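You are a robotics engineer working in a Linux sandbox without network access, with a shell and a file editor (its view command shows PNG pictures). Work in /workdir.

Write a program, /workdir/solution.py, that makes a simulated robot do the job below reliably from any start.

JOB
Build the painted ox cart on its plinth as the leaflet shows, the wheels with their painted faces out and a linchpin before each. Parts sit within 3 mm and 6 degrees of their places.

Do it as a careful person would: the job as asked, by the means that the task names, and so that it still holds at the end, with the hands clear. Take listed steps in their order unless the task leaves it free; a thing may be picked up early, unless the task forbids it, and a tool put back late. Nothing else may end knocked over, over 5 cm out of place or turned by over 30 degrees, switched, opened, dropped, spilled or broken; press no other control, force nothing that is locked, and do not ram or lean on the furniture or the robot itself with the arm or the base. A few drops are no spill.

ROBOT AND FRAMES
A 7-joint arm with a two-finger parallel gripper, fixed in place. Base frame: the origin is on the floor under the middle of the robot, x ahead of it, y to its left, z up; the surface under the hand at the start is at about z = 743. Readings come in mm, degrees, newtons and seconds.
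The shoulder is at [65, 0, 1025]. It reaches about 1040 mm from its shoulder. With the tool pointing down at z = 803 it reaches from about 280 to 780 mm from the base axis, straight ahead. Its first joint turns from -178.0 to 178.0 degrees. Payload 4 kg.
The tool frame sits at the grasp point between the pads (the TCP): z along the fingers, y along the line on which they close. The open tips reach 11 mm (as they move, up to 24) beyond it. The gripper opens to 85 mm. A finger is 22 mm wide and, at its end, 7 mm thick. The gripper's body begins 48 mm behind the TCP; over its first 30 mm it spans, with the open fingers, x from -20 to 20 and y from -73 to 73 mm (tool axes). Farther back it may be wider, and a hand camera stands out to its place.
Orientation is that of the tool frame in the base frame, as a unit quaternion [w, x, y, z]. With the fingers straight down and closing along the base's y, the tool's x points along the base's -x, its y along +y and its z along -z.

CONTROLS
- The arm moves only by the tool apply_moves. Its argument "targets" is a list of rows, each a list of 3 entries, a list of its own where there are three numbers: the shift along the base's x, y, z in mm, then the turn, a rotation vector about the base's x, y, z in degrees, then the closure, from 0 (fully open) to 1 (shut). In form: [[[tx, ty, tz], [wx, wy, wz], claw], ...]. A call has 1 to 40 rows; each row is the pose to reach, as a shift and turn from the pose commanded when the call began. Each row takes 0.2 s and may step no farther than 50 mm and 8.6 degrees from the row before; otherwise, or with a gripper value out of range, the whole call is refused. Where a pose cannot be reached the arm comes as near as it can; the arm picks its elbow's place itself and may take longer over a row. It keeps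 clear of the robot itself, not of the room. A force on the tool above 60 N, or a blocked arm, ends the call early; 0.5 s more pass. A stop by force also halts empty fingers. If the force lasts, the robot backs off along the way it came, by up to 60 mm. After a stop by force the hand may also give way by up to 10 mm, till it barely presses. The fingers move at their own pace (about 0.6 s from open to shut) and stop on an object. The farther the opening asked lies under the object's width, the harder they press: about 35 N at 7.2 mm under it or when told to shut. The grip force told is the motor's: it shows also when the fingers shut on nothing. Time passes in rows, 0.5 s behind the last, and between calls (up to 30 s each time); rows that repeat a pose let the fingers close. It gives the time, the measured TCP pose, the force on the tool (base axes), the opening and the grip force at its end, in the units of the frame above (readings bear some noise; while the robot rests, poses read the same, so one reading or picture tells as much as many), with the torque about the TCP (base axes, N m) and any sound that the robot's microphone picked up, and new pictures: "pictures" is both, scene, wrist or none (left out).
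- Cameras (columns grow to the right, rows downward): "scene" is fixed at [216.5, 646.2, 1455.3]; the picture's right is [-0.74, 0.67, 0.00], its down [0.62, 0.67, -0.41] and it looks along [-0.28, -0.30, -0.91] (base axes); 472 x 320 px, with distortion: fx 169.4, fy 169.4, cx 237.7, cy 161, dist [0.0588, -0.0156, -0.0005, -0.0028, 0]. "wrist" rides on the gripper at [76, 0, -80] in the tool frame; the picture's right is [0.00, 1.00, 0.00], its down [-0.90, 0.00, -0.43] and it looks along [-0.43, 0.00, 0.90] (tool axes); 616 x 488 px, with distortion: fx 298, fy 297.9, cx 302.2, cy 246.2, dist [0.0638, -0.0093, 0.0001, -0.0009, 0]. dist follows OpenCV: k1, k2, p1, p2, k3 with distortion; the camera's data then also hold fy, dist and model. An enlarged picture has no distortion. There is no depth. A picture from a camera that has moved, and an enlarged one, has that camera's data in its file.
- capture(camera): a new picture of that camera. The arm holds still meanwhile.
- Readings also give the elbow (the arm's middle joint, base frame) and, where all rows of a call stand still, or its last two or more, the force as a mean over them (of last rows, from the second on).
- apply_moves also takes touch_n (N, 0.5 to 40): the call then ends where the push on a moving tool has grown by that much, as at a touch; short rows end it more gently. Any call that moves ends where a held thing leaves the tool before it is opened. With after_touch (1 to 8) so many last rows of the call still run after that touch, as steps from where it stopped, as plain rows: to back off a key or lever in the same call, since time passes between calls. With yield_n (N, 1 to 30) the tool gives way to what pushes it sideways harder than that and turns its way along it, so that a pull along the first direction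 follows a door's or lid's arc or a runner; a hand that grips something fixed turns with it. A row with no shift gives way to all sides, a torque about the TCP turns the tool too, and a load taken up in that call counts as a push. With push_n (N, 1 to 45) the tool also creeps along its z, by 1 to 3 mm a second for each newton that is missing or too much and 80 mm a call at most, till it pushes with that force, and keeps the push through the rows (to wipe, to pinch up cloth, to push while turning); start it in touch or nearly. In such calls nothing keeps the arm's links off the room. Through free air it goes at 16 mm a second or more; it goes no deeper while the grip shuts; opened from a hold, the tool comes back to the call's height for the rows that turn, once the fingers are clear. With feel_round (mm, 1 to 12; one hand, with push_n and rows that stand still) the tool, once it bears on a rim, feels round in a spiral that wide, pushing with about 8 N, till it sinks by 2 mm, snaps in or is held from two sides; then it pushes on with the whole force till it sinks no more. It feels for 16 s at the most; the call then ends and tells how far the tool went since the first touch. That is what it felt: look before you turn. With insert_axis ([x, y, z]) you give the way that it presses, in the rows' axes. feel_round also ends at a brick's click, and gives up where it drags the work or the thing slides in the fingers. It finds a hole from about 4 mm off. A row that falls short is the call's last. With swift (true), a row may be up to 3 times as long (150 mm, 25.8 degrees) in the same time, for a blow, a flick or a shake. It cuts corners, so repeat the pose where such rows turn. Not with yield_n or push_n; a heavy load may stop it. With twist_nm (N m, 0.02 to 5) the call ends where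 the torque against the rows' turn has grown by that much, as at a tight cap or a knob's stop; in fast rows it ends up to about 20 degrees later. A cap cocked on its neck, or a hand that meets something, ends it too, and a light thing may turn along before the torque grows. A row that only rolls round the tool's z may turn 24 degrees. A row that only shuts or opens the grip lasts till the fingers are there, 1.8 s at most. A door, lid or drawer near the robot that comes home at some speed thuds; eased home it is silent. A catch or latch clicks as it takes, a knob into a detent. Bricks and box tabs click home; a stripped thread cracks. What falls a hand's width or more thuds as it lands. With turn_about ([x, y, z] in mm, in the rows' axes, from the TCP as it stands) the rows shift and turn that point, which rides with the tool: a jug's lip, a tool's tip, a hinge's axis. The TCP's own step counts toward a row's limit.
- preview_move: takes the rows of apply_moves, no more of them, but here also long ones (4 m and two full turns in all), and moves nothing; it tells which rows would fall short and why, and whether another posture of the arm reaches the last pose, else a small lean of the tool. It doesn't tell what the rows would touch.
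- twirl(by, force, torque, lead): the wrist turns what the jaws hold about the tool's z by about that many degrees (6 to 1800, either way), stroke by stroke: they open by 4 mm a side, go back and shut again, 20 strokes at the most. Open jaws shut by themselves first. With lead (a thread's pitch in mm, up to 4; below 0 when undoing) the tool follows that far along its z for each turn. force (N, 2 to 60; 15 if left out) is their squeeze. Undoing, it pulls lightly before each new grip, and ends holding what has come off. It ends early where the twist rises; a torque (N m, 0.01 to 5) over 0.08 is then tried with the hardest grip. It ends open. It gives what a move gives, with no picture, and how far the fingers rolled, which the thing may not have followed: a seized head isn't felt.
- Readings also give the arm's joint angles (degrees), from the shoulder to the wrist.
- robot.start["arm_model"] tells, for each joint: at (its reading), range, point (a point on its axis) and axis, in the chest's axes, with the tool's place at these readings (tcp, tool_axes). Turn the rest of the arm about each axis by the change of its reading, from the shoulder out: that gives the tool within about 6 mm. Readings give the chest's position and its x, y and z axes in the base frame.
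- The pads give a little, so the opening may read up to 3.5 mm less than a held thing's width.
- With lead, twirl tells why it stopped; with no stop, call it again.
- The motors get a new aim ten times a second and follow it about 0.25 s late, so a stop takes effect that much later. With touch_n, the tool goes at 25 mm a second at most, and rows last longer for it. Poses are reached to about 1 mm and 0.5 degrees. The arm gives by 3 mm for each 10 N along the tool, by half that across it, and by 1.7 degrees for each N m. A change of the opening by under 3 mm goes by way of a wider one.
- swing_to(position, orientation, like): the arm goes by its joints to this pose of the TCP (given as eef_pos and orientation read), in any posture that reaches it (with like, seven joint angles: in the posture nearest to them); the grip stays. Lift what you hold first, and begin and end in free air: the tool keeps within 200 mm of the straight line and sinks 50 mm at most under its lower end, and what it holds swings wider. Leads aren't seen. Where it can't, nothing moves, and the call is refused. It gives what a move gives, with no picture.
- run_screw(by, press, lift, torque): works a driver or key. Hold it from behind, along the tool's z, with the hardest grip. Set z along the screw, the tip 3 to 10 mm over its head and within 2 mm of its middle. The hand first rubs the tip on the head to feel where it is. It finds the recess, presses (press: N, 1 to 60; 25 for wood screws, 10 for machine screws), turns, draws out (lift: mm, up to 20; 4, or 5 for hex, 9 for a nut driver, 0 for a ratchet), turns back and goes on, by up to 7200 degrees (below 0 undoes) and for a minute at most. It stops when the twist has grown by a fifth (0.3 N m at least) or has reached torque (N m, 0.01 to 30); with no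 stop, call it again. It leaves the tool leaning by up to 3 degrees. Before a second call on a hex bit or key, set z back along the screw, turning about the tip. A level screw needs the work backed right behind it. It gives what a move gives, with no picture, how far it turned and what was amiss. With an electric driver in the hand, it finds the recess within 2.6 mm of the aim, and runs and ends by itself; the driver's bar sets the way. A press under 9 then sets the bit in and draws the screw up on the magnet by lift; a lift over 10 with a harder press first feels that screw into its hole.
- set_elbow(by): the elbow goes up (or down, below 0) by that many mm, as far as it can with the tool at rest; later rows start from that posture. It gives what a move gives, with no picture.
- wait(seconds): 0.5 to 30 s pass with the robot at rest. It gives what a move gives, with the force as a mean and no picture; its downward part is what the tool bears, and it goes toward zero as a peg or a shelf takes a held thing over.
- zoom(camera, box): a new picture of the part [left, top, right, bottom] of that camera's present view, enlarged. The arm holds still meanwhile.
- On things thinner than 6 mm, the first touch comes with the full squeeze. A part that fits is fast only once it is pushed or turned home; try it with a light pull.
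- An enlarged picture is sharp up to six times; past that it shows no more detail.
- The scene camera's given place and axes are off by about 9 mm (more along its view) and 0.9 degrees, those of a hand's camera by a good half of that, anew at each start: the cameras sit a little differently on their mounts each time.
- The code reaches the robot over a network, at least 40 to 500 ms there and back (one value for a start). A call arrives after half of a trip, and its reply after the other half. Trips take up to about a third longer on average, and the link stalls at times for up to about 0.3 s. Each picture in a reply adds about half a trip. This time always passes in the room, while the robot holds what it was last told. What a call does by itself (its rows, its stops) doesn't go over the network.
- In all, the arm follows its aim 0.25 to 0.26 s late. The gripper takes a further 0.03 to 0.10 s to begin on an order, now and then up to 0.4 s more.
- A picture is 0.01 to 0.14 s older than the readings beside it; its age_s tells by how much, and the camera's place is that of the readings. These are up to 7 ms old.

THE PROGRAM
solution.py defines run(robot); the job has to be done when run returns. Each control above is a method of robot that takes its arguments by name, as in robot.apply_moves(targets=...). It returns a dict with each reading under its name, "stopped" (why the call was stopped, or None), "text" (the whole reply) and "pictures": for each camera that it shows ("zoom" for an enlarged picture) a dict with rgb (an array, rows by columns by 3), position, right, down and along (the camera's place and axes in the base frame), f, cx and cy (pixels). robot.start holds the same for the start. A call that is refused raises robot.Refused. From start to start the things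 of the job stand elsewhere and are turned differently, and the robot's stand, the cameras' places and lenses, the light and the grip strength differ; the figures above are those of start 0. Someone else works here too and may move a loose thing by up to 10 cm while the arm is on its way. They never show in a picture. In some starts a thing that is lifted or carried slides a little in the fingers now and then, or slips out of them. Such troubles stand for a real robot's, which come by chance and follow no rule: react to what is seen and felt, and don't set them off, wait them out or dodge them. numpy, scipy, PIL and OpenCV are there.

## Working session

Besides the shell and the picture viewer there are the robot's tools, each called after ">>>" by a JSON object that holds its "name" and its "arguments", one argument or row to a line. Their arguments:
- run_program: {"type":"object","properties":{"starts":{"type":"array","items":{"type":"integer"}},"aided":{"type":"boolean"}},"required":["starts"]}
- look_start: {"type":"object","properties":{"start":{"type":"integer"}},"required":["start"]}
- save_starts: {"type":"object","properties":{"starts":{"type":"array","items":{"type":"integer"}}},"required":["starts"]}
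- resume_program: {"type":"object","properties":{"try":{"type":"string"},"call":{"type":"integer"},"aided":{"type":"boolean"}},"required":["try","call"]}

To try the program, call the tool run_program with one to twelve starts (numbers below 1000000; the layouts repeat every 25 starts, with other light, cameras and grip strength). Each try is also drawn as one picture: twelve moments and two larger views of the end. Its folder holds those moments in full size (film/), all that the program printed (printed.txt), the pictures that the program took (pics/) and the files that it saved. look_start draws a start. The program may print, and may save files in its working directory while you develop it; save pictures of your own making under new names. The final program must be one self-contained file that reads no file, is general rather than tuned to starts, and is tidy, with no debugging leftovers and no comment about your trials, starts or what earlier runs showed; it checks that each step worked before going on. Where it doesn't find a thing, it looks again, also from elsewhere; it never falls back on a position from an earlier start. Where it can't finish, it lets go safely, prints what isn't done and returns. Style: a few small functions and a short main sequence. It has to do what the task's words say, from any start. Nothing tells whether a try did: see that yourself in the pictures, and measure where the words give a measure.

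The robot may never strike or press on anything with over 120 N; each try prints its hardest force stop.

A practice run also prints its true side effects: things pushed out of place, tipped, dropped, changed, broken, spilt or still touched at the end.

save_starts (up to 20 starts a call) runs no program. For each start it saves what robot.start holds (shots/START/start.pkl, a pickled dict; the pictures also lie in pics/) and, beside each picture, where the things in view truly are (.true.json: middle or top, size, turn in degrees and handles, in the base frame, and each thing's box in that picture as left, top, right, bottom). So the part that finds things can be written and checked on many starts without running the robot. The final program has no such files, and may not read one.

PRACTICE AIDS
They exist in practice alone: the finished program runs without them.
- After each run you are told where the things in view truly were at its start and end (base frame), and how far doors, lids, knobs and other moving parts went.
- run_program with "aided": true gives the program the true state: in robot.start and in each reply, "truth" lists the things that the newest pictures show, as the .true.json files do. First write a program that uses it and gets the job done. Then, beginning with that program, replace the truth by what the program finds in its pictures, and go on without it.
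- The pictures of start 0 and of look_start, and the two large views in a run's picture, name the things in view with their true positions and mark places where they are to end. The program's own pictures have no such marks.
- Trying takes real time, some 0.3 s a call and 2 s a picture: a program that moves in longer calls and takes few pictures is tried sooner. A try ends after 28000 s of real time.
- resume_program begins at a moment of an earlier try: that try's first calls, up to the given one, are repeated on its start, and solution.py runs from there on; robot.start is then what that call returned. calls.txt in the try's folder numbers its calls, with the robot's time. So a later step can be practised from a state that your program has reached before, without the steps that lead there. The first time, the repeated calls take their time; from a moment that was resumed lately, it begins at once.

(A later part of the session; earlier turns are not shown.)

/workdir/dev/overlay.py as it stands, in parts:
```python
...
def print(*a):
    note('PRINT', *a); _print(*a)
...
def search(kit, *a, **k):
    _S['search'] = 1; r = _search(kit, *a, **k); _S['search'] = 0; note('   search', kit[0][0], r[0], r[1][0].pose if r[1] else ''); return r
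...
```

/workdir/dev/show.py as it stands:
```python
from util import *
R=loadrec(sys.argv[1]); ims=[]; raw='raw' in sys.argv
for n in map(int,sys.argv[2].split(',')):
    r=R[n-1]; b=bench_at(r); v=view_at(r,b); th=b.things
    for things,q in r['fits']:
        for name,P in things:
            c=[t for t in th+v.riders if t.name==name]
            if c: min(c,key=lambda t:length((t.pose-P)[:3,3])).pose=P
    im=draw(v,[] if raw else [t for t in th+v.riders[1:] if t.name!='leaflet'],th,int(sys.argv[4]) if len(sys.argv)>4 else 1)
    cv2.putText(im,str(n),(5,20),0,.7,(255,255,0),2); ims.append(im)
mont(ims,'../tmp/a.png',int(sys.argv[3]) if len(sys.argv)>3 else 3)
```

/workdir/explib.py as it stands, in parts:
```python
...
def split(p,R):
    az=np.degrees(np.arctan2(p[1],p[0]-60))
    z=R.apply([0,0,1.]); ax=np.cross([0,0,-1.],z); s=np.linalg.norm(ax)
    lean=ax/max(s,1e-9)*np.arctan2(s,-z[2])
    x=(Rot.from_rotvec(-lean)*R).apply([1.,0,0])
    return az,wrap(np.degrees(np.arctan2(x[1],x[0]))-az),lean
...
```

View /workdir/tmp/a.png

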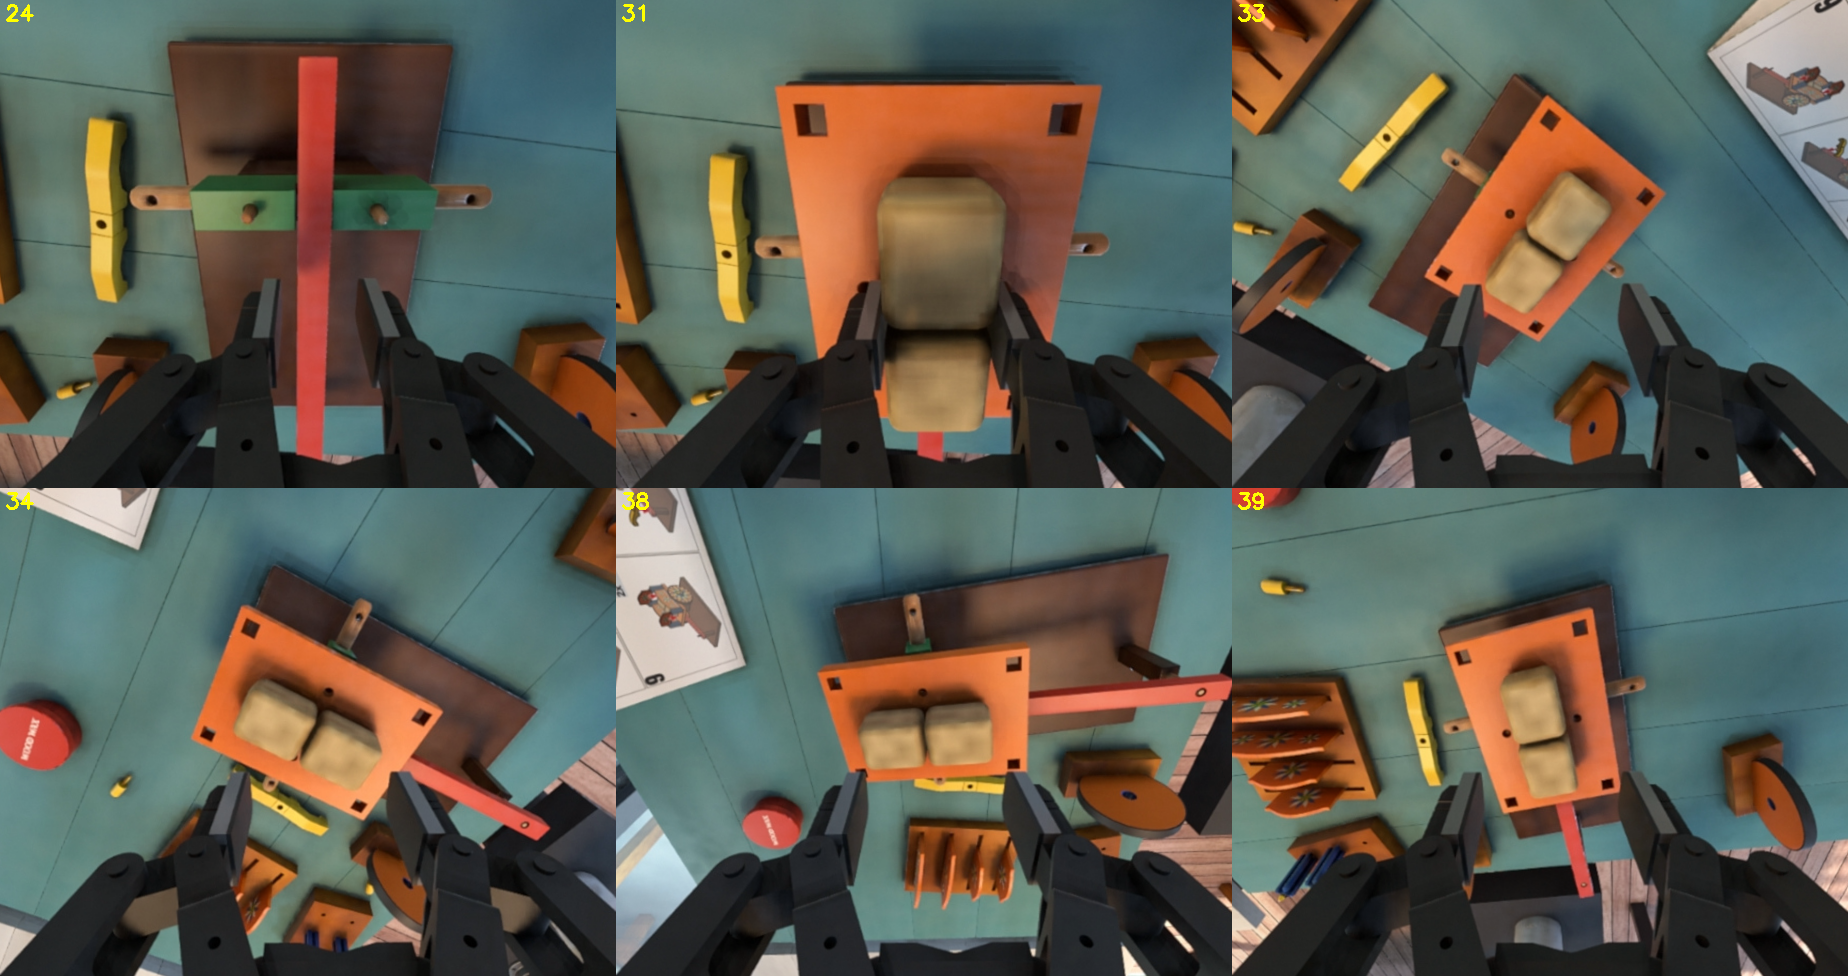

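```bash
cd /workdir && cat > dev/gaps.py <<'E'
import sys,glob,re,collections
D=collections.defaultdict(list)
for d in sorted(glob.glob(f'/workdir/runs/{sys.argv[1]}*')):
    name=None; s=d.split('start')[1]; cur=None
    for l in open(d+'/log.txt'):
        m=re.search(r' plan (.*?) \d+\.\d+ \[',l)
        if m: name=m.group(1); cur=[s]; D[name].append(cur)
        m=re.search(r' gap (\S+) (\S+) (\[.*?\])',l)
        if m: cur.append('g %s>%s %s'%m.groups())
        m=re.search(r' confirm (\S+) (\[.*?\])',l)
        if m: cur.append('C %s %s'%m.groups())
        if 'Setback' in l: cur is not None and cur.append(l.split('Setback:')[1].strip())
for n in sys.argv[2:]:
    print('==',n)
    for c in D[n]: print(' ',' ; '.join(c)[:330])
E
python dev/gaps.py 023 axle pole bed yoke
```

```text
== axle
  0 ; g 42.06>19.60 [-0.3 0.2 19.6 | -1.4 -2.0 -0.3] ; g -0.17>-0.17 [-0.4 0.4 -0.2 | -0.1 -0.2 0.0] ; C 1.00 [-1.0 -0.2 -0.1 | -0.2 -0.0 0.4]
  1 ; the axle is not where it was.
  1 ; g 0.49>0.49 [0.3 -0.2 0.5 | -0.1 -0.1 0.0] ; C 0.98 [0.1 -0.3 -0.2 | -0.2 0.2 0.2]
  12 ; g 29.08>-0.97 [-0.1 0.0 -1.0 | 0.0 -0.9 -0.4] ; C 0.97 [-0.1 0.0 -0.5 | 0.0 -0.1 -0.4]
  13 ; g 39.00>12.94 [-0.2 -0.2 12.9 | 1.1 1.0 -0.3] ; C 0.93 [0.3 -0.4 -0.0 | -0.4 -0.3 0.1]
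  15 ; g 45.30>0.80 [-0.5 -0.9 0.8 | -0.5 -0.2 0.7] ; C 0.92 [0.1 -0.6 -0.8 | -0.3 -0.1 0.6]
  16 ; g -0.40>-0.40 [0.3 0.0 -0.4 | 0.1 -0.3 0.0] ; C 0.97 [0.0 -0.4 -0.6 | -0.2 -0.0 0.2]
  17 ; g 0.24>0.24 [0.2 0.2 0.2 | -0.0 -0.1 -0.1] ; C 0.99 [0.1 0.1 0.2 | -0.2 0.0 -0.3]
  2 ; g -0.17>-0.17 [0.3 -0.1 -0.2 | -0.3 -0.1 -0.2] ; C 0.99 [0.3 -0.2 -0.2 | -0.3 -0.0 -0.2]
  3 ; g 36.60>-0.95 [0.1 0.0 -0.9 | -0.1 -1.3 0.1] ; C 0.99 [-0.4 0.2 -0.3 | -0.2 -0.1 -0.3]
  4 ; g 43.71>-0.72 [0.1 0.7 -0.7 | 0.3 -1.8 -0.1] ; C 0.95 [-0.1 0.2 -0.4 | -0.0 0.1 0.2]
  5 ; g 30.00>-1.23 [0.1 -0.4 -1.2 | 0.1 -1.0 0.1] ; C 0.93 [-0.1 -0.1 -0.1 | 0.2 0.2 -0.1]
  8 ; the plinth is not where it was.
  8 ; g 20.54>-0.77 [-0.0 0.1 -0.8 | 0.1 -0.3 -0.1] ; C 0.94 [0.0 -0.1 -0.4 | 0.1 0.2 0.0]
== pole
  0 ; g 0.22>0.22 [0.1 -0.1 0.3 | -0.0 -0.0 0.0] ; C 0.99 [0.3 -0.1 0.3 | -0.0 0.0 0.1]
  1 ; g -0.37>-0.37 [0.0 0.1 -0.3 | -0.0 0.0 -0.0] ; C 0.98 [0.0 0.1 0.1 | 0.0 -0.0 0.1]
  12 ; g 27.46>-1.36 [-0.2 1.4 -3.2 | 1.3 0.0 -0.1] ; C 0.95 [0.2 0.0 -0.2 | -0.2 0.0 0.2]
  13 ; g -0.90>-0.90 [0.1 -0.4 -0.8 | -0.0 0.1 0.1] ; C 0.98 [0.4 -0.8 -0.1 | 0.1 0.0 0.3]
  15 ; g 4.14>4.14 [0.3 -1.6 10.3 | -4.3 -0.1 0.4] ; C 0.79 [1.4 -1.5 0.3 | -0.0 0.0 0.7]
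  16 ; g 0.27>0.27 [-1.2 -0.3 0.4 | -0.1 -0.1 -0.0] ; C 0.98 [-0.8 -0.4 0.2 | -0.0 -0.1 0.4]
  17 ; g 0.22>0.22 [-0.1 0.2 0.2 | -0.0 0.2 0.0] ; C 0.98 [-0.1 0.2 0.2 | 0.1 0.0 0.0]
  2 ; g 14.32>0.39 [-0.8 0.5 1.2 | -0.6 0.2 0.1] ; C 0.97 [-0.7 0.2 0.8 | 0.2 -0.0 0.1]
  3 ; g 14.31>0.89 [-0.6 -0.8 3.5 | -1.8 0.1 -0.3] ; C 1.00 [-0.0 -0.6 0.2 | -0.1 -0.0 -0.0]
  4 ; g 9.73>-0.73 [0.7 0.3 -0.5 | -0.2 -0.2 0.2] ; C 1.00 [0.6 0.0 0.2 | -0.0 0.0 0.2]
  5 ; g 22.77>-0.59 [-0.5 -1.6 0.7 | -0.9 0.0 0.0] ; C 1.00 [-0.6 0.0 -0.4 | -0.1 -0.0 0.0]
  8 ; g 0.02>0.02 [0.4 0.0 0.1 | -0.0 -0.2 0.7] ; C 1.00 [-0.3 0.0 0.1 | 0.1 -0.0 0.3]
== bed
  0 ; g 0.40>0.40 [-0.4 -0.1 0.4 | 0.1 -0.1 0.0] ; C 0.90 [-0.5 -0.5 -0.4 | -0.2 0.1 -0.2]
  1 ; g -0.26>-0.26 [0.5 -0.2 -0.3 | -0.2 0.2 0.2] ; C 0.98 [0.3 0.1 -0.5 | -0.0 -0.0 0.4]
  12 ; g 0.68>0.68 [-0.2 0.3 0.7 | -0.3 -0.1 -0.2] ; C 0.85 [0.1 0.5 -0.3 | -0.1 -0.1 -0.2]
  13 ; g -0.11>-0.11 [0.2 -0.2 -0.1 | -0.2 -0.3 0.1] ; C 0.89 [0.4 0.1 -0.8 | -0.1 -0.0 -0.0]
  15 ; g 8.15>1.50 [0.0 -0.8 1.5 | -5.4 -0.1 0.1] ; C 0.43 [-0.2 0.3 -0.3 | -0.3 0.2 -0.0] ; C 0.89 [-0.1 -0.9 0.5 | -5.4 -0.0 0.1]
  15 ; g 8.54>2.00 [-0.2 -0.7 2.0 | -4.3 -0.4 -0.0] ; C 0.54 [-0.5 0.4 -0.1 | -0.2 0.3 0.0] ; C 0.91 [-0.1 -0.8 0.5 | -5.0 -0.1 -0.0]
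  15 ; g 6.96>0.43 [1.0 -0.8 0.4 | -4.9 -0.2 0.6] ; C 0.56 [0.5 0.1 -0.5 | -0.6 0.2 0.3] ; C 0.89 [0.8 -0.7 0.4 | -4.5 0.0 0.3]
  15 ; g 6.55>0.67 [0.4 -0.5 0.7 | -4.5 -0.3 0.1] ; C 0.57 [0.2 1.0 -0.5 | -0.5 0.3 -0.2] ; C 0.89 [-0.2 -0.6 0.6 | -4.2 -0.0 0.0]
  15 ; g 5.93>0.13 [-0.1 -0.1 0.1 | -4.5 -0.5 0.5] ; C 0.55 [-0.5 0.2 -0.3 | -0.3 0.3 0.1] ; C 0.90 [-1.4 -0.4 0.2 | -4.1 0.1 0.3]
  15 ; g 5.50>-0.73 [0.6 -0.8 -0.7 | -0.1 -0.3 0.6] ; C 0.91 [0.7 -1.0 -0.8 | -0.2 0.0 0.1]
  16 ; g 0.94>0.94 [0.7 0.4 0.9 | 0.1 0.4 -0.3] ; C 0.93 [1.2 -0.2 -0.8 | -0.1 0.1 -0.5]
  17 ; g -0.28>-0.28 [-0.5 0.2 -0.3 | -0.1 -0.2 -0.1] ; C 0.95 [-0.3 0.3 -0.2 | -0.1 -0.0 -0.3]
  2 ; g 5.78>0.36 [0.3 -0.1 0.4 | -0.4 0.2 0.1] ; C 0.94 [-0.3 -0.2 -0.1 | -0.2 0.1 0.0]
  3 ; g -0.08>-0.08 [-0.0 0.4 -0.1 | -0.1 -0.3 -0.2] ; C 0.95 [0.5 0.5 -0.3 | -0.1 -0.1 -0.2]
  4 ; g -0.86>-0.86 [0.1 0.2 -0.9 | -0.1 0.2 0.1] ; C 0.90 [0.0 0.1 -0.8 | -0.0 0.1 0.0]
  5 ; g 0.11>0.11 [-0.1 0.2 0.1 | 0.1 -0.1 0.0] ; C 0.85 [-0.0 -1.0 -0.9 | 0.1 -0.0 0.1]
  8 ; g -0.14>-0.14 [-0.5 0.0 -0.1 | 0.1 -0.3 -0.1] ; C 0.96 [-0.3 0.1 -0.8 | 0.2 0.1 -0.3]
== yoke
  0 ; g 0.56>0.56 [-0.1 -0.3 0.6 | 0.1 -0.4 0.1] ; C 1.00 [0.2 0.0 -0.5 | -0.0 -0.2 0.1]
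  1 ; g -1.00>-1.00 [-0.4 -0.3 -1.0 | -0.1 -0.0 -0.1] ; C 1.00 [-0.1 -0.2 -0.7 | -0.0 -0.2 -0.2]
  12 ; g 20.12>-0.41 [0.2 -0.1 -0.4 | 0.2 0.1 -0.4] ; C 1.00 [0.5 -0.6 -0.2 | -0.0 0.2 -0.1]
  13 ; g 0.47>0.47 [0.2 0.2 0.5 | -0.1 -0.3 -0.1] ; C 1.00 [0.2 0.5 -0.8 | 0.0 -0.0 -0.2]
  15 ; g -0.42>-0.42 [-0.2 -0.1 -0.4 | 0.3 -0.1 0.0] ; C 1.00 [-0.0 -0.2 -0.4 | 0.1 -0.3 0.0]
  16 ; a part slipped out of the fingers.
  16 ; g -0.46>-0.46 [0.1 -0.8 -0.5 | 0.1 -0.2 -0.2] ; C 1.00 [0.4 -1.0 -0.4 | 0.1 -0.5 -0.1]
  17 ; g 21.60>21.74 [-2.4 -1.6 21.7 | -0.2 0.1 0.1] ; g 21.63>22.03 [-4.0 -2.7 22.0 | -0.2 0.0 -2.6] ; g 21.80>21.62 [-1.9 6.2 21.6 | 0.2 -0.0 -0.4] ; g 21.49>15.47 [-1.0 -8.7 15.5 | 0.3 -0.1 -0.8] ; g 15.82>16.13 [-2.9 -8.7 16.1 | -0.2 0.1 -0.9] ; g 16.05>6.76 [-5.8 -15.4 6.8 | 0.2 -0.0 -1.4] ; g 6.82>6.94 [-4.4 -25.4 6.9 | 0.2 
  2 ; g 1.70>1.70 [-0.1 0.5 1.7 | 0.3 -0.5 0.1] ; C 1.00 [-0.4 0.6 0.4 | -0.1 0.5 -0.2]
  3 ; the plinth is not where it was. ; g 1.58>1.58 [0.6 -0.9 1.6 | -0.1 0.1 -0.2] ; C 1.00 [0.0 -0.9 -0.7 | -0.2 0.2 -0.2]
  4 ; g 2.94>2.94 [-0.1 -0.6 2.9 | -0.3 0.1 0.0] ; C 1.00 [0.1 -0.1 -0.4 | 0.0 0.4 -0.0]
  5 ; g 1.90>1.90 [0.5 0.6 1.9 | -0.3 0.1 0.2] ; C 1.00 [0.3 0.1 -0.2 | 0.0 0.1 0.2]
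  8 ; the plinth is not where it was.
  8 ; g 0.83>0.83 [-0.0 -0.4 0.8 | -0.4 -0.2 -0.2] ; C 1.00 [-0.2 -0.3 -0.3 | 0.1 -0.2 0.1]
```

```bash
cd /workdir && grep -n "plan yoke" -A75 runs/023_start17/log.txt | cut -c1-230 | grep -v "look" | head -90
```

```text
856:1013.2 c449 plan yoke 1.32 [527.6 541.4 774.8 | -180.0 10.0 -148.8] lean 10.00 16 32 [0.0 0.0 0.0 | 0.0 0.0 0.0] 0
857-1018.7 c450    . swing   [526.4 385.2 989.4 | 175.6 1.5 129.3] e [-0.5  0.3 -0.2] w31.3 F [-0.5, 0.1, 0.1] 
858-1023.3 c451    . swing   [527.7 541.1 974.1 | 179.8 9.9 -149.0] e [ 0.1 -0.3 -0.4] w31.3 F [-0.1, 0.7, -0.6] 
860-1023.3 c452      fit [114] yoke 1 q 1.00 n 86 [ 0.57 -0.06  0.    0.    0.    0.02]
861-1023.3 c452      fit [114] plinth 16 q 0.29 n 601 [-0.4  -2.64  0.    0.    0.    0.04]
862-1023.3 c452      fit [114] board rack 1 q 0.99 n 166 [ 0.22 -0.06  0.    0.    0.    0.03]
863-1023.3 c452      fit [114] wheel rest 1 q 0.00 n 0 [0. 0. 0. 0. 0. 0.]
864-1023.3 c452      fit [114] tin 1 q 0.55 n 66 [ 0.69 -1.42  0.    0.    0.    0.01]
865-1026.6 c453    . apply (9, [0.6, -0.1, -173.6], 0.62)  [528.1 543.5 799.9 | 179.8 10.1 -149.0] e [-0.1  2.1 -1. ] w31.3 F [0.2, 0.0, 0.4] 
867-1026.6 c454      fit [115] yoke 1 q 0.98 n 145 [ 0.58  0.47  0.    0.    0.   -0.09]
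868-1026.6 c454      fit [114, 115] yoke 1 q 0.97 n 233 [-0.28 -0.19  0.    0.    0.   -0.01]
869-1028.2 c455    . apply (1, [0.3, 0.3, -1.2], 0.62)  [528.0 543.0 799.8 | 179.8 9.9 -149.0] e [-0.5  1.3  0. ] w31.3 F [0.8, -0.1, 0.2] 
870-1030.8 c456    . apply (9, [0.0, 0.0, -25.0], 0.62) {'touch_n': 4.0} [528.0 541.7 774.4 | 179.8 9.9 -149.0] e [-0.5  0.  -0.4] w31.3 F [-0.4, -0.2, -0.4] 
871-1032.4 c457    . apply (2, [0.0, 0.0, 0.0], 1.0)  [528.5 542.4 774.9 | 179.8 9.9 -149.0] e [0.  0.7 0.1] w15.8 F [-0.1, 0.6, -0.7] 
872-1034.8 c458    . apply (8, [0.0, 0.0, 28.0], 1.0)  [528.7 541.8 803.2 | 179.8 9.9 -149.0] e [0.2 0.1 0.4] w15.8 F [-0.5, -0.4, -0.5] 
873-1037.5 c459    . apply (9, [0.0, 0.0, 177.9], 1.0)  [528.2 541.5 981.5 | 179.8 9.9 -149.0] e [-0.3 -0.2  0.8] w15.8 F [0.1, 0.3, -0.6] 
874-1040.2 c460    . swing   [509.7 369.1 1005.5 | -179.7 9.1 173.9] e [ 0.3 -0.6  0.5] w15.8 F [-0.6, 0.2, 0.2] 
875-1042.8 c461    . swing   [405.7 177.6 985.9 | 179.9 9.9 137.3] e [-0.1 -0.9  0.2] w15.8 F [-0.4, -0.2, 0.2] 
877-1042.8 c462   held 116 yoke [ 1.   0.6  0.1  0.5 -0.3  0.2] T?
878-1042.8 c462      fit [116] plinth 16 q 0.38 n 433 [0.12 0.44 0.   0.   0.   0.14]
879-1045.5 c463    . apply (4, [48.3, 50.1, -4.7], 1.0)  [454.1 226.7 980.5 | 179.3 9.9 137.1] e [-0.  -1.8 -0.5] w15.8 F [0.7, -0.1, 0.4] 
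880-1051.5 c464    . apply (26, [-0.1, -0.0, -77.0], 1.0) {'touch_n': 5} [454.0 228.4 903.6 | 179.5 9.8 137.6] e [ 0.  -0.1 -0.4] w15.8 F [-0.3, -0.5, 0.0] 
882-1051.5 c465   held 117 yoke [ 0.9  0.6 -0.4  0.4  0.2  0.1] T?
883-1051.5 c465      fit [117] plinth 16 q 0.49 n 498 [ 0.14 -0.31  0.    0.    0.   -0.05]
884-1051.5 c465      fit [116, 117] plinth 16 q 0.44 n 939 [-0.15 -0.    0.    0.    0.    0.  ]
885-1054.0 c466    . apply (3, [0.1, -0.2, -7.5], 1.0) {'touch_n': 5} [453.7 228.8 896.8 | 179.5 9.8 137.6] e [-0.4  0.5  0.3] w15.8 F [-0.6, -0.3, -0.4] 
887-1054.0 c467   held 118 yoke [ 0.8  0.3 -0.8  0.1  0.2  0. ] T?
888-1054.0 c467      fit [118] plinth 16 q 0.51 n 470 [ 0.06 -0.21  0.    0.    0.   -0.01]
889-1054.0 c467      fit [116, 117, 118] plinth 16 q 0.46 n 1408 [-0.05  0.1   0.    0.    0.   -0.01]
890-1057.0 c468    . apply (1, [0.1, 0.5, -2.4], 1.0) {'touch_n': 5} [453.7 229.0 894.9 | 179.7 10.2 137.1] e [-0.5  0.2  0.8] w15.8 F [-0.7, 0.1, -0.4] 
891-1058.7 c469    . apply (22, [0.0, 0.0, -28.3], 1.0) {'touch_n': 3} [454.0 228.1 890.7 | 179.7 10.2 137.1] e [-0.2 -0.7 25. ] w15.8 F [0.7, 0.0, 0.3] stopped in row 4: the force on the tool changed by as much as was asked; th
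893-1058.7 c470   held 119 yoke [ 0.5  0.5 -0.7  0.3  0.2  0.1] T?
894-1058.7 c470      fit [119] plinth 16 q 0.50 n 452 [ 0.25 -0.06  0.    0.    0.   -0.02]
895-1076.8 c471    . apply (2, [0.0, 0.0, 0.0], 1.0) {'push_n': 2.5, 'feel_round': 3, 'insert_axis': [0.0, 0.0, -1.0]} [457.0 228.1 891.0 | 179.6 10.3 137.2] e [ 2.8 -0.7  0.3] w15.8 F [-1.0, 1.6, 2.6] 
896-1076.8 c471      TEXT time: 1076.8 / eef_pos: [457.0, 228.1, 891.0] / orientation: [0.085, 0.363, 0.927, -0.03] / ft_force: [-1.0, 1.6, 2.6] / mean force: [-0.63, 0.57, 2.44] / ft_torque: [0.01, 0.05, 0.01] / gripper_width: 15
898-1076.8 c472   held 120 yoke [ 1.   0.3 -0.6  0.2  0.2  0. ] T?
899-1076.8 c472      fit [120] plinth 16 q 0.53 n 455 [-0.23  0.1   0.    0.    0.    0.03]
900-1076.8 c472 gap 21.60 21.74 [-2.4 -1.6 21.7 | -0.2 0.1 0.1] [ 0.99  0.35 -0.6   0.17  0.23  0.03]
901-1078.6 c473    . apply (1, [-0.0, -0.2, 2.8], 1.0) {'touch_n': 5} [456.4 228.0 893.4 | 179.8 10.2 135.8] e [ 2.2 -0.6 -0.1] w15.8 F [-0.4, 0.7, -0.4] 
902-1080.2 c474    . apply (21, [0.0, 0.0, -26.6], 1.0) {'touch_n': 3} [456.5 227.4 891.0 | 179.9 10.2 135.8] e [ 2.3 -1.2 24.1] w15.8 F [-0.5, 0.4, 1.0] stopped in row 4: the force on the tool changed by as much as was asked; th
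904-1080.2 c475   held 121 yoke [ 0.3  0.5 -0.4  0.3  0.1  0.2] T?
905-1080.2 c475      fit [121] plinth 16 q 0.53 n 454 [ 0.09 -0.27  0.    0.    0.   -0.05]
906-1098.3 c476    . apply (2, [0.0, 0.0, 0.0], 1.0) {'push_n': 2.5, 'feel_round': 3, 'insert_axis': [0.0, 0.0, -1.0]} [458.8 227.6 891.5 | 179.6 10.2 134.6] e [ 4.6 -1.   0.5] w15.8 F [-1.1, 2.6, 2.0] 
907-1098.3 c476      TEXT time: 1098.3 / eef_pos: [458.8, 227.6, 891.5] / orientation: [0.083, 0.384, 0.919, -0.031] / ft_force: [-1.1, 2.6, 2.0] / mean force: [-0.59, 0.06, 2.45] / ft_torque: [0.02, 0.07, 0.03] / gripper_width: 1
909-1098.3 c477   held 122 yoke [ 0.9  0.4 -0.4  0.2  0.1  0.1] T?
910-1098.3 c477      fit [122] plinth 16 q 0.51 n 468 [-0.13 -0.06  0.    0.    0.    0.01]
911-1098.3 c477 gap 21.63 22.03 [-4.0 -2.7 22.0 | -0.2 0.0 -2.6] [ 0.89  0.39 -0.37  0.2   0.12  0.14]
912-1100.2 c478    . apply (2, [-4.7, 0.8, 2.5], 1.0) {'touch_n': 5} [454.1 227.9 893.6 | 179.8 10.1 137.7] e [ 0.  -0.5 -0.4] w15.8 F [0.9, -0.4, 0.3] 
913-1101.8 c479    . apply (21, [0.0, 0.0, -26.6], 1.0) {'touch_n': 3} [453.9 228.2 890.9 | 179.8 10.1 137.7] e [-0.2 -0.2 23.5] w15.8 F [-0.5, -0.5, 1.4] stopped in row 4: the force on the tool changed by as much as was asked; th
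915-1101.8 c480   held 123 yoke [ 0.5  0.4 -0.7  0.2  0.3  0.1] T?
916-1101.8 c480      fit [123] plinth 16 q 0.48 n 457 [0.27 0.28 0.   0.   0.   0.09]
917-1117.0 c481    . apply (2, [0.0, 0.0, 0.0], 1.0) {'push_n': 2.5, 'feel_round': 3, 'insert_axis': [0.0, 0.0, -1.0]} [451.7 223.0 890.9 | 180.0 10.1 136.9] e [-2.4 -5.4 -0. ] w15.8 F [-0.5, -0.4, 3.4] 
918-1117.0 c481      TEXT time: 1117.0 / eef_pos: [451.7, 223.0, 890.9] / orientation: [0.082, 0.366, 0.927, -0.032] / ft_force: [-0.5, -0.4, 3.4] / mean force: [-0.49, 0.39, 2.57] / ft_torque: [-0.04, 0.0, 0.02] / gripper_width: 
920-1117.0 c482   held 124 yoke [ 0.7  0.5 -0.6  0.3  0.1  0.1] T?
921-1117.0 c482      fit [124] plinth 16 q 0.55 n 433 [0.11 0.2  0.   0.   0.   0.01]
922-1117.0 c482 gap 21.80 21.62 [-1.9 6.2 21.6 | 0.2 -0.0 -0.4] [ 0.71  0.46 -0.55  0.28  0.13  0.1 ]
923-1119.3 c483    . apply (3, [2.8, 5.8, 2.5], 1.0) {'touch_n': 5} [454.4 229.6 891.8 | 179.9 9.9 136.9] e [-0.1  0.8 -1.6] w15.8 F [0.2, -0.7, 0.0] 
924-1121.0 c484    . apply (20, [0.0, 0.0, -25.0], 1.0) {'touch_n': 3} [454.6 229.9 890.6 | 179.9 9.9 136.9] e [ 0.1  1.1 22.2] w15.8 F [-0.7, 0.0, 0.4] stopped in row 5: the force on the tool changed by as much as was asked; th
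926-1121.0 c485   held 125 yoke [ 0.8  0.4 -0.7  0.2  0.1  0.1] T?
927-1121.0 c485      fit [125] plinth 16 q 0.42 n 468 [-0.37 -0.69  0.    0.    0.    0.07]
928-1132.9 c486    . apply (2, [0.0, 0.0, 0.0], 1.0) {'push_n': 2.5, 'feel_round': 3, 'insert_axis': [0.0, 0.0, -1.0]} [460.6 233.8 884.7 | -180.0 10.1 136.5] e [ 6.1  5.  -5.9] w15.8 F [-0.4, 0.8, 0.5] stopped in row 2: it sank a
929-1132.9 c486      TEXT time: 1132.9 / eef_pos: [460.6, 233.8, 884.7] / orientation: [0.082, 0.369, 0.925, -0.033] / ft_force: [-0.4, 0.8, 0.5] / mean force: [0.21, 1.0, 2.3] / ft_torque: [0.02, -0.01, 0.0] / gripper_width: 15.8
931-1132.9 c487   held 126 yoke [ 1.   0.5 -0.6  0.3  0.2  0.2] T?
```

```bash
cd /workdir && python dev/gaps.py 023 wheel linchpin | cut -c1-260
```

```text
== wheel
  0 ; g -0.58>-0.58 [-0.6 -0.6 -0.7 | 0.1 -0.4 -0.5] ; C 0.69 [-0.9 0.1 0.3 | -0.0 0.1 -0.5] ; C 0.76 [-0.8 0.0 -0.3 | -0.0 -0.1 -0.6]
  0 ; g 34.79>0.44 [0.4 0.0 -0.3 | -0.0 -1.9 0.3] ; C 0.65 [0.4 -0.1 0.2 | 0.0 0.1 0.3] ; C 0.85 [0.2 -0.2 -0.1 | 0.0 0.0 0.2]
  1 ; g 30.33>0.32 [0.3 0.6 0.4 | -0.1 -1.5 0.2] ; C 0.80 [-0.5 0.4 0.3 | -0.0 0.2 0.6]
  1 ; g 35.51>22.73 [22.7 0.1 0.2 | 0.1 -1.2 0.3] ; g -0.55>-0.55 [-0.6 0.1 0.1 | 0.1 0.0 0.1] ; C 0.91 [-0.6 0.3 -0.4 | -0.0 0.1 0.2]
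  12 ; g -1.39>-1.39 [-1.4 -0.1 -0.6 | 0.1 -0.5 -0.1] ; C 0.78 [-0.2 0.4 0.3 | -0.0 -0.0 0.4]
  12 ; g -0.68>-0.68 [-0.7 0.4 0.1 | -0.2 0.1 -0.1] ; C 0.61 [-0.1 0.1 -0.3 | -0.0 0.2 0.6] ; C 0.77 [-0.1 -0.0 -0.4 | 0.0 -0.1 0.4]
  13 ; g -0.57>-0.57 [-0.6 0.6 0.1 | 0.1 -0.2 0.0] ; C 0.76 [-0.5 0.4 -0.1 | -0.0 0.0 -0.1]
  13 ; g 0.30>0.30 [0.3 0.5 -0.2 | 0.1 -0.3 0.2] ; C 0.92 [-0.2 -0.0 -0.5 | 0.0 0.2 0.9]
  15 ; g -0.98>-0.98 [-1.0 -0.3 -0.1 | -0.0 -0.4 -0.1] ; C 0.71 [-0.3 -0.3 -0.5 | -0.0 -0.6 0.5]
  15 ; a part slipped out of the fingers.
  15 ; the yoke is not where it was.
  15 ; g -0.37>-0.37 [-0.4 0.2 -0.2 | 0.3 -0.2 -0.1] ; C 0.88 [-0.5 -0.1 -0.2 | -0.0 0.1 -0.2]
  16 ; g -0.76>-0.76 [-0.8 -0.2 0.8 | -0.3 -0.3 0.3] ; C 0.76 [-0.4 -0.3 -0.4 | 0.0 -0.5 -0.1]
  16 ; g -0.32>-0.32 [-0.3 -0.4 -0.6 | -0.0 -0.0 0.0] ; C 0.85 [-0.9 -0.4 -0.1 | -0.0 0.2 0.0]
  17 ; g -1.46>-1.46 [-1.5 -0.0 0.6 | 0.5 -0.1 -0.2] ; C 0.84 [-0.5 -0.0 -0.3 | 0.0 -0.4 -0.8]
  17 ; g 23.04>0.80 [0.8 -0.6 1.0 | 1.7 0.6 -0.3] ; C 0.78 [-0.2 0.6 0.4 | -0.0 0.1 0.6]
  2 ; g -0.30>-0.30 [-0.3 0.4 -0.2 | 0.4 -0.2 -0.1] ; C 0.82 [-0.5 -0.3 -0.3 | -0.0 0.0 0.2]
  2 ; g -0.96>-0.96 [-1.0 -0.1 -0.0 | 0.4 -0.2 0.0] ; C 0.80 [0.2 -0.1 0.2 | -0.0 0.1 -0.3]
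  3 ; g -1.30>-1.30 [-1.3 -0.5 0.4 | 0.1 -0.2 -0.1] ; C 0.90 [-0.6 0.3 0.2 | 0.0 0.3 0.1]
  3 ; a part slipped out of the fingers.
  3 ; g -0.67>-0.67 [-0.7 -0.9 -0.1 | 0.4 0.3 0.0] ; C 0.89 [-0.0 -0.4 -0.1 | -0.0 0.1 0.5]
  4 ; g 28.48>0.32 [0.3 0.7 0.8 | 1.5 -1.6 -0.7] ; C 0.86 [-0.4 0.3 -0.2 | 0.0 -0.1 -0.4]
  4 ; g 28.54>0.55 [0.6 0.1 -0.1 | 0.5 -1.9 0.3] ; C 0.82 [-0.4 0.4 -0.5 | -0.0 0.1 -0.1]
  5 ; g -0.16>-0.16 [-0.2 -0.4 -0.2 | -0.1 0.0 0.2] ; C 0.94 [-0.7 -0.2 -0.2 | -0.0 0.3 0.3]
  5 ; g 22.67>-0.16 [-0.2 0.5 0.5 | 0.5 0.7 -0.7] ; C 0.78 [-0.2 -0.2 0.1 | -0.0 0.1 -0.9]
  8 ; g 27.51>-0.16 [-0.2 0.2 0.8 | -0.3 -0.3 0.3] ; C 0.66 [-0.6 0.2 -0.4 | -0.0 -0.1 -0.4] ; C 0.77 [-0.5 0.2 -0.2 | -0.0 -0.1 -0.5]
  8 ; g -0.83>-0.83 [-0.8 0.2 -0.6 | 0.2 -0.2 -0.3] ; C 0.86 [-0.3 -0.1 -0.4 | -0.0 0.1 -0.7]
== linchpin
  0 ; g 0.55>0.55 [-0.6 -0.2 0.6 | -0.3 0.4 0.1] ; C 0.94 [-0.0 0.7 0.3 | 0.1 0.0 -0.1]
  0 ; g -1.87>-1.87 [1.9 0.7 0.1 | 0.1 -0.2 -0.1] ; C 0.93 [0.5 0.3 -0.5 | -1.3 0.1 -0.0]
  0 ; g -2.55>-2.55 [-0.0 0.7 -2.6 | -0.1 -0.0 0.0] ; C 0.91 [-0.3 -0.8 -0.1 | 0.0 -0.1 -0.0]
  1 ; g -1.46>-1.46 [0.1 0.8 -1.5 | -0.0 0.2 0.0] ; C 1.00 [-0.4 0.5 -0.1 | -0.1 -0.1 0.0]
  1 ; g 13.95>-2.83 [-1.2 -0.0 -2.8 | 0.8 2.0 0.1] ; C 0.80 [-0.4 -1.2 -0.1 | 0.1 -0.1 -0.0]
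  12 ; g -0.95>-0.95 [-0.1 0.1 -1.0 | 0.2 -0.3 -0.1] ; C 1.00 [-0.2 -0.0 0.2 | -0.0 -0.0 -0.2]
  12 ; g 3.32>3.32 [0.7 0.3 3.3 | -0.0 -0.2 0.3] ; C 1.00 [0.1 0.4 -0.2 | -0.0 -0.3 0.0]
  13 ; g -0.95>-0.95 [-0.3 -0.2 -1.0 | -0.2 0.0 0.2] ; C 1.00 [-0.2 -0.9 -0.2 | -0.2 -0.1 0.0]
  13 ; g 16.98>4.35 [1.3 6.1 4.3 | 1.2 -0.9 3.4] ; g 3.80>3.80 [0.5 4.9 3.8 | 0.5 -0.6 1.7] ; g 3.96>3.96 [1.7 4.6 4.0 | 0.2 0.1 -0.1] ; g 4.49>4.49 [0.2 2.6 4.5 | 0.3 0.0 0.0] ; C 0.08 [-0.0 0.4 -0.0 | -0.0 0.0 -0.0] ; C 0.05 [0.1 0.8 -0.0 | -0.1 0.0 -0.0]
  13 ; g -1.40>-1.40 [0.2 0.3 -1.4 | 0.1 0.0 -0.1] ; C 1.00 [-0.5 0.4 -0.2 | -0.1 -0.2 -0.0]
  15 ; a part slipped out of the fingers.
  15 ; a part slipped out of the fingers.
  15 ; g 3.95>3.95 [0.2 -0.5 3.9 | -0.1 -0.1 0.2] ; C 0.00 [0.0 0.0 0.0 | 0.0 0.0 -0.0] ; C 0.97 [0.5 -0.5 -0.2 | -0.1 -0.1 0.0]
  15 ; g -0.56>-0.56 [0.6 -0.5 -0.3 | 0.0 0.4 -0.0] ; C 0.90 [0.8 -0.2 -0.5 | -0.7 0.3 -0.0]
  15 ; g 0.77>0.77 [0.2 0.0 0.8 | 0.0 -0.1 -0.4] ; C 0.90 [-0.2 -0.3 0.0 | 0.0 -0.1 0.0]
  16 ; g 2.66>2.66 [-0.4 -0.4 2.7 | -0.0 0.1 -0.0] ; C 0.68 [0.4 -0.1 -0.3 | 0.1 0.1 0.1] ; C 0.72 [-0.1 0.1 -0.1 | 0.1 -0.1 0.0]
  16 ; g 0.91>0.91 [1.0 0.3 0.9 | 0.1 -0.3 0.2] ; C 0.96 [-0.3 -0.1 -0.2 | 0.1 -0.3 -0.0]
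  17 ; g -2.19>-2.19 [-0.0 0.1 -2.2 | 0.2 -0.1 -0.1] ; C 1.00 [-1.0 -0.2 -0.1 | 0.1 -0.1 0.0]
  17 ; g 16.31>0.95 [-0.7 -0.4 0.9 | -0.4 -0.5 0.4] ; C 0.93 [-0.6 0.4 0.1 | -0.1 -0.0 -0.0]
  2 ; g 1.96>1.96 [0.7 0.1 2.0 | -0.2 -0.3 -0.1] ; C 0.96 [-0.5 0.2 -0.1 | -0.1 0.0 -0.0]
  2 ; g -0.13>-0.13 [0.1 0.4 -0.1 | -0.3 -0.5 0.1] ; C 0.92 [-0.2 2.6 0.2 | -0.2 0.1 -0.0] ; C 0.83 [-1.6 2.7 0.6 | -0.3 0.1 0.0]
  2 ; g 20.57>2.38 [-0.4 -0.3 2.4 | -0.1 -0.2 -0.4] ; C 0.96 [0.2 -0.3 0.1 | 0.0 -0.0 0.0]
  3 ; g 15.58>1.66 [-2.4 -0.2 1.7 | -0.1 -0.1 -1.6] ; C 1.00 [0.3 0.1 -0.1 | -0.1 -0.2 -0.1]
  3 ; g 4.46>4.46 [0.5 0.3 4.5 | -0.0 0.0 0.2] ; C 1.00 [0.0 0.7 -0.2 | -0.0 -0.2 -0.1]
  4 ; g 0.68>0.68 [-0.3 -0.2 0.7 | 0.1 0.0 -0.2] ; C 0.95 [-0.2 -0.2 0.4 | -0.0 0.0 -0.1]
  4 ; g 0.55>0.55 [-0.6 0.3 0.5 | -0.3 0.1 0.1] ; C 0.86 [-0.4 -0.5 0.9 | 0.9 0.0 0.0]
  4 ; the fingers did not get hold of the linchpin.
  4 ; g 12.73>-2.10 [-0.8 0.3 -2.1 | 0.0 2.5 0.2] ; C 0.95 [-0.6 -1.2 0.2 | 0.1 0.0 0.0]
  5 ; g 8.03>1.31 [1.1 0.4 1.3 | 0.4 -0.2 0.9] ; C 0.89 [-0.9 -0.2 -0.0 | -0.1 -0.1 -0.4]
  5 ; g 2.29>2.29 [-2.0 -1.2 -0.2 | -0.0 -0.2 -0.1] ; C 1.00 [-1.6 2.2 -0.5 | -0.0 0.1 -0.0] ; C 0.97 [-1.0 2.8 -0.5 | -0.2 0.3 -0.0]
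  5 ; g -2.65>-2.65 [0.3 0.3 -2.7 | 0.1 0.3 0.1] ; C 1.00 [-0.7 -0.4 -0.2 | -0.0 -0.2 -0.0]
  8 ; g -0.93>-0.93 [0.1 0.3 -0.9 | 0.2 -0.3 -0.1] ; C 1.00 [-0.9 -0.1 -0.1 | 0.2 -0.1 0.0]
  8 ; g 2.75>2.75 [-0.1 0.2 2.7 | -0.2 -0.4 0.1] ; C 1.00 [-0.5 0.5 -0.2 | -0.1 -0.2 -0.0]
```

```bash
cd /workdir && grep "plinth 1[0-9] q" runs/023_start17/log.txt | cut -c1-110 | awk '{print $1,$2,$(NF-10),$(NF-9),$(NF-8),$(NF-7),$(NF-6)}' | tail -60 | head -40 | tr '\n' ';'; cd dev && python show.py 023_start17 112,113,114,116,118,126 3 1
```

```text
719.5 c314 11 q 0.74 n 2490;731.5 c320 11 q 0.76 n 934;759.2 c334 12 q 0.81 n 577;764.0 c337 q 0.76 n 710 [;764.0 c337 12 q 0.80 n 1275;767.1 c339 q 0.82 n 702 [;767.1 c339 12 q 0.80 n 1981;783.7 c345 q 0.75 n 802 [;810.5 c358 13 q 0.81 n 781;815.2 c361 13 q 0.71 n 660;815.2 c361 13 q 0.76 n 1427;818.2 c363 0.72 n 664 [ 0.15;818.2 c363 13 q 0.74 n 2103;835.0 c369 q 0.71 n 790 [;840.0 c372 14 q 0.91 n 291;842.2 c374 q 0.93 n 351 [;842.2 c374 14 q 0.94 n 638;859.9 c383 0.98 n 278 [ 5.01;896.4 c398 q 0.80 n 1083 [;901.0 c402 14 q 0.77 n 984;901.0 c402 q 0.77 n 2081 [0.17;904.6 c404 q 0.75 n 1003 [;904.6 c404 14 q 0.77 n 3076;921.4 c410 q 0.73 n 1036 [;961.2 c424 15 q 0.73 n 1011;965.8 c427 q 0.72 n 1145 [;965.8 c427 15 q 0.69 n 2144;968.8 c429 q 0.71 n 1144 [;968.8 c429 15 q 0.70 n 3301;985.3 c435 15 q 0.68 n 1244;993.0 c438 q 0.99 n 290 [-0.32;995.1 c440 16 q 0.97 n 351;995.1 c440 16 q 0.98 n 639;1013.2 c449 q 0.73 n 281 [;1023.3 c452 16 q 0.29 n 601;1042.8 c462 16 q 0.38 n 433;1051.5 c465 q 0.49 n 498 [;1051.5 c465 q 0.44 n 939 [-0.15;1054.0 c467 q 0.51 n 470 [;1054.0 c467 16 q 0.46 n 1408;
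```

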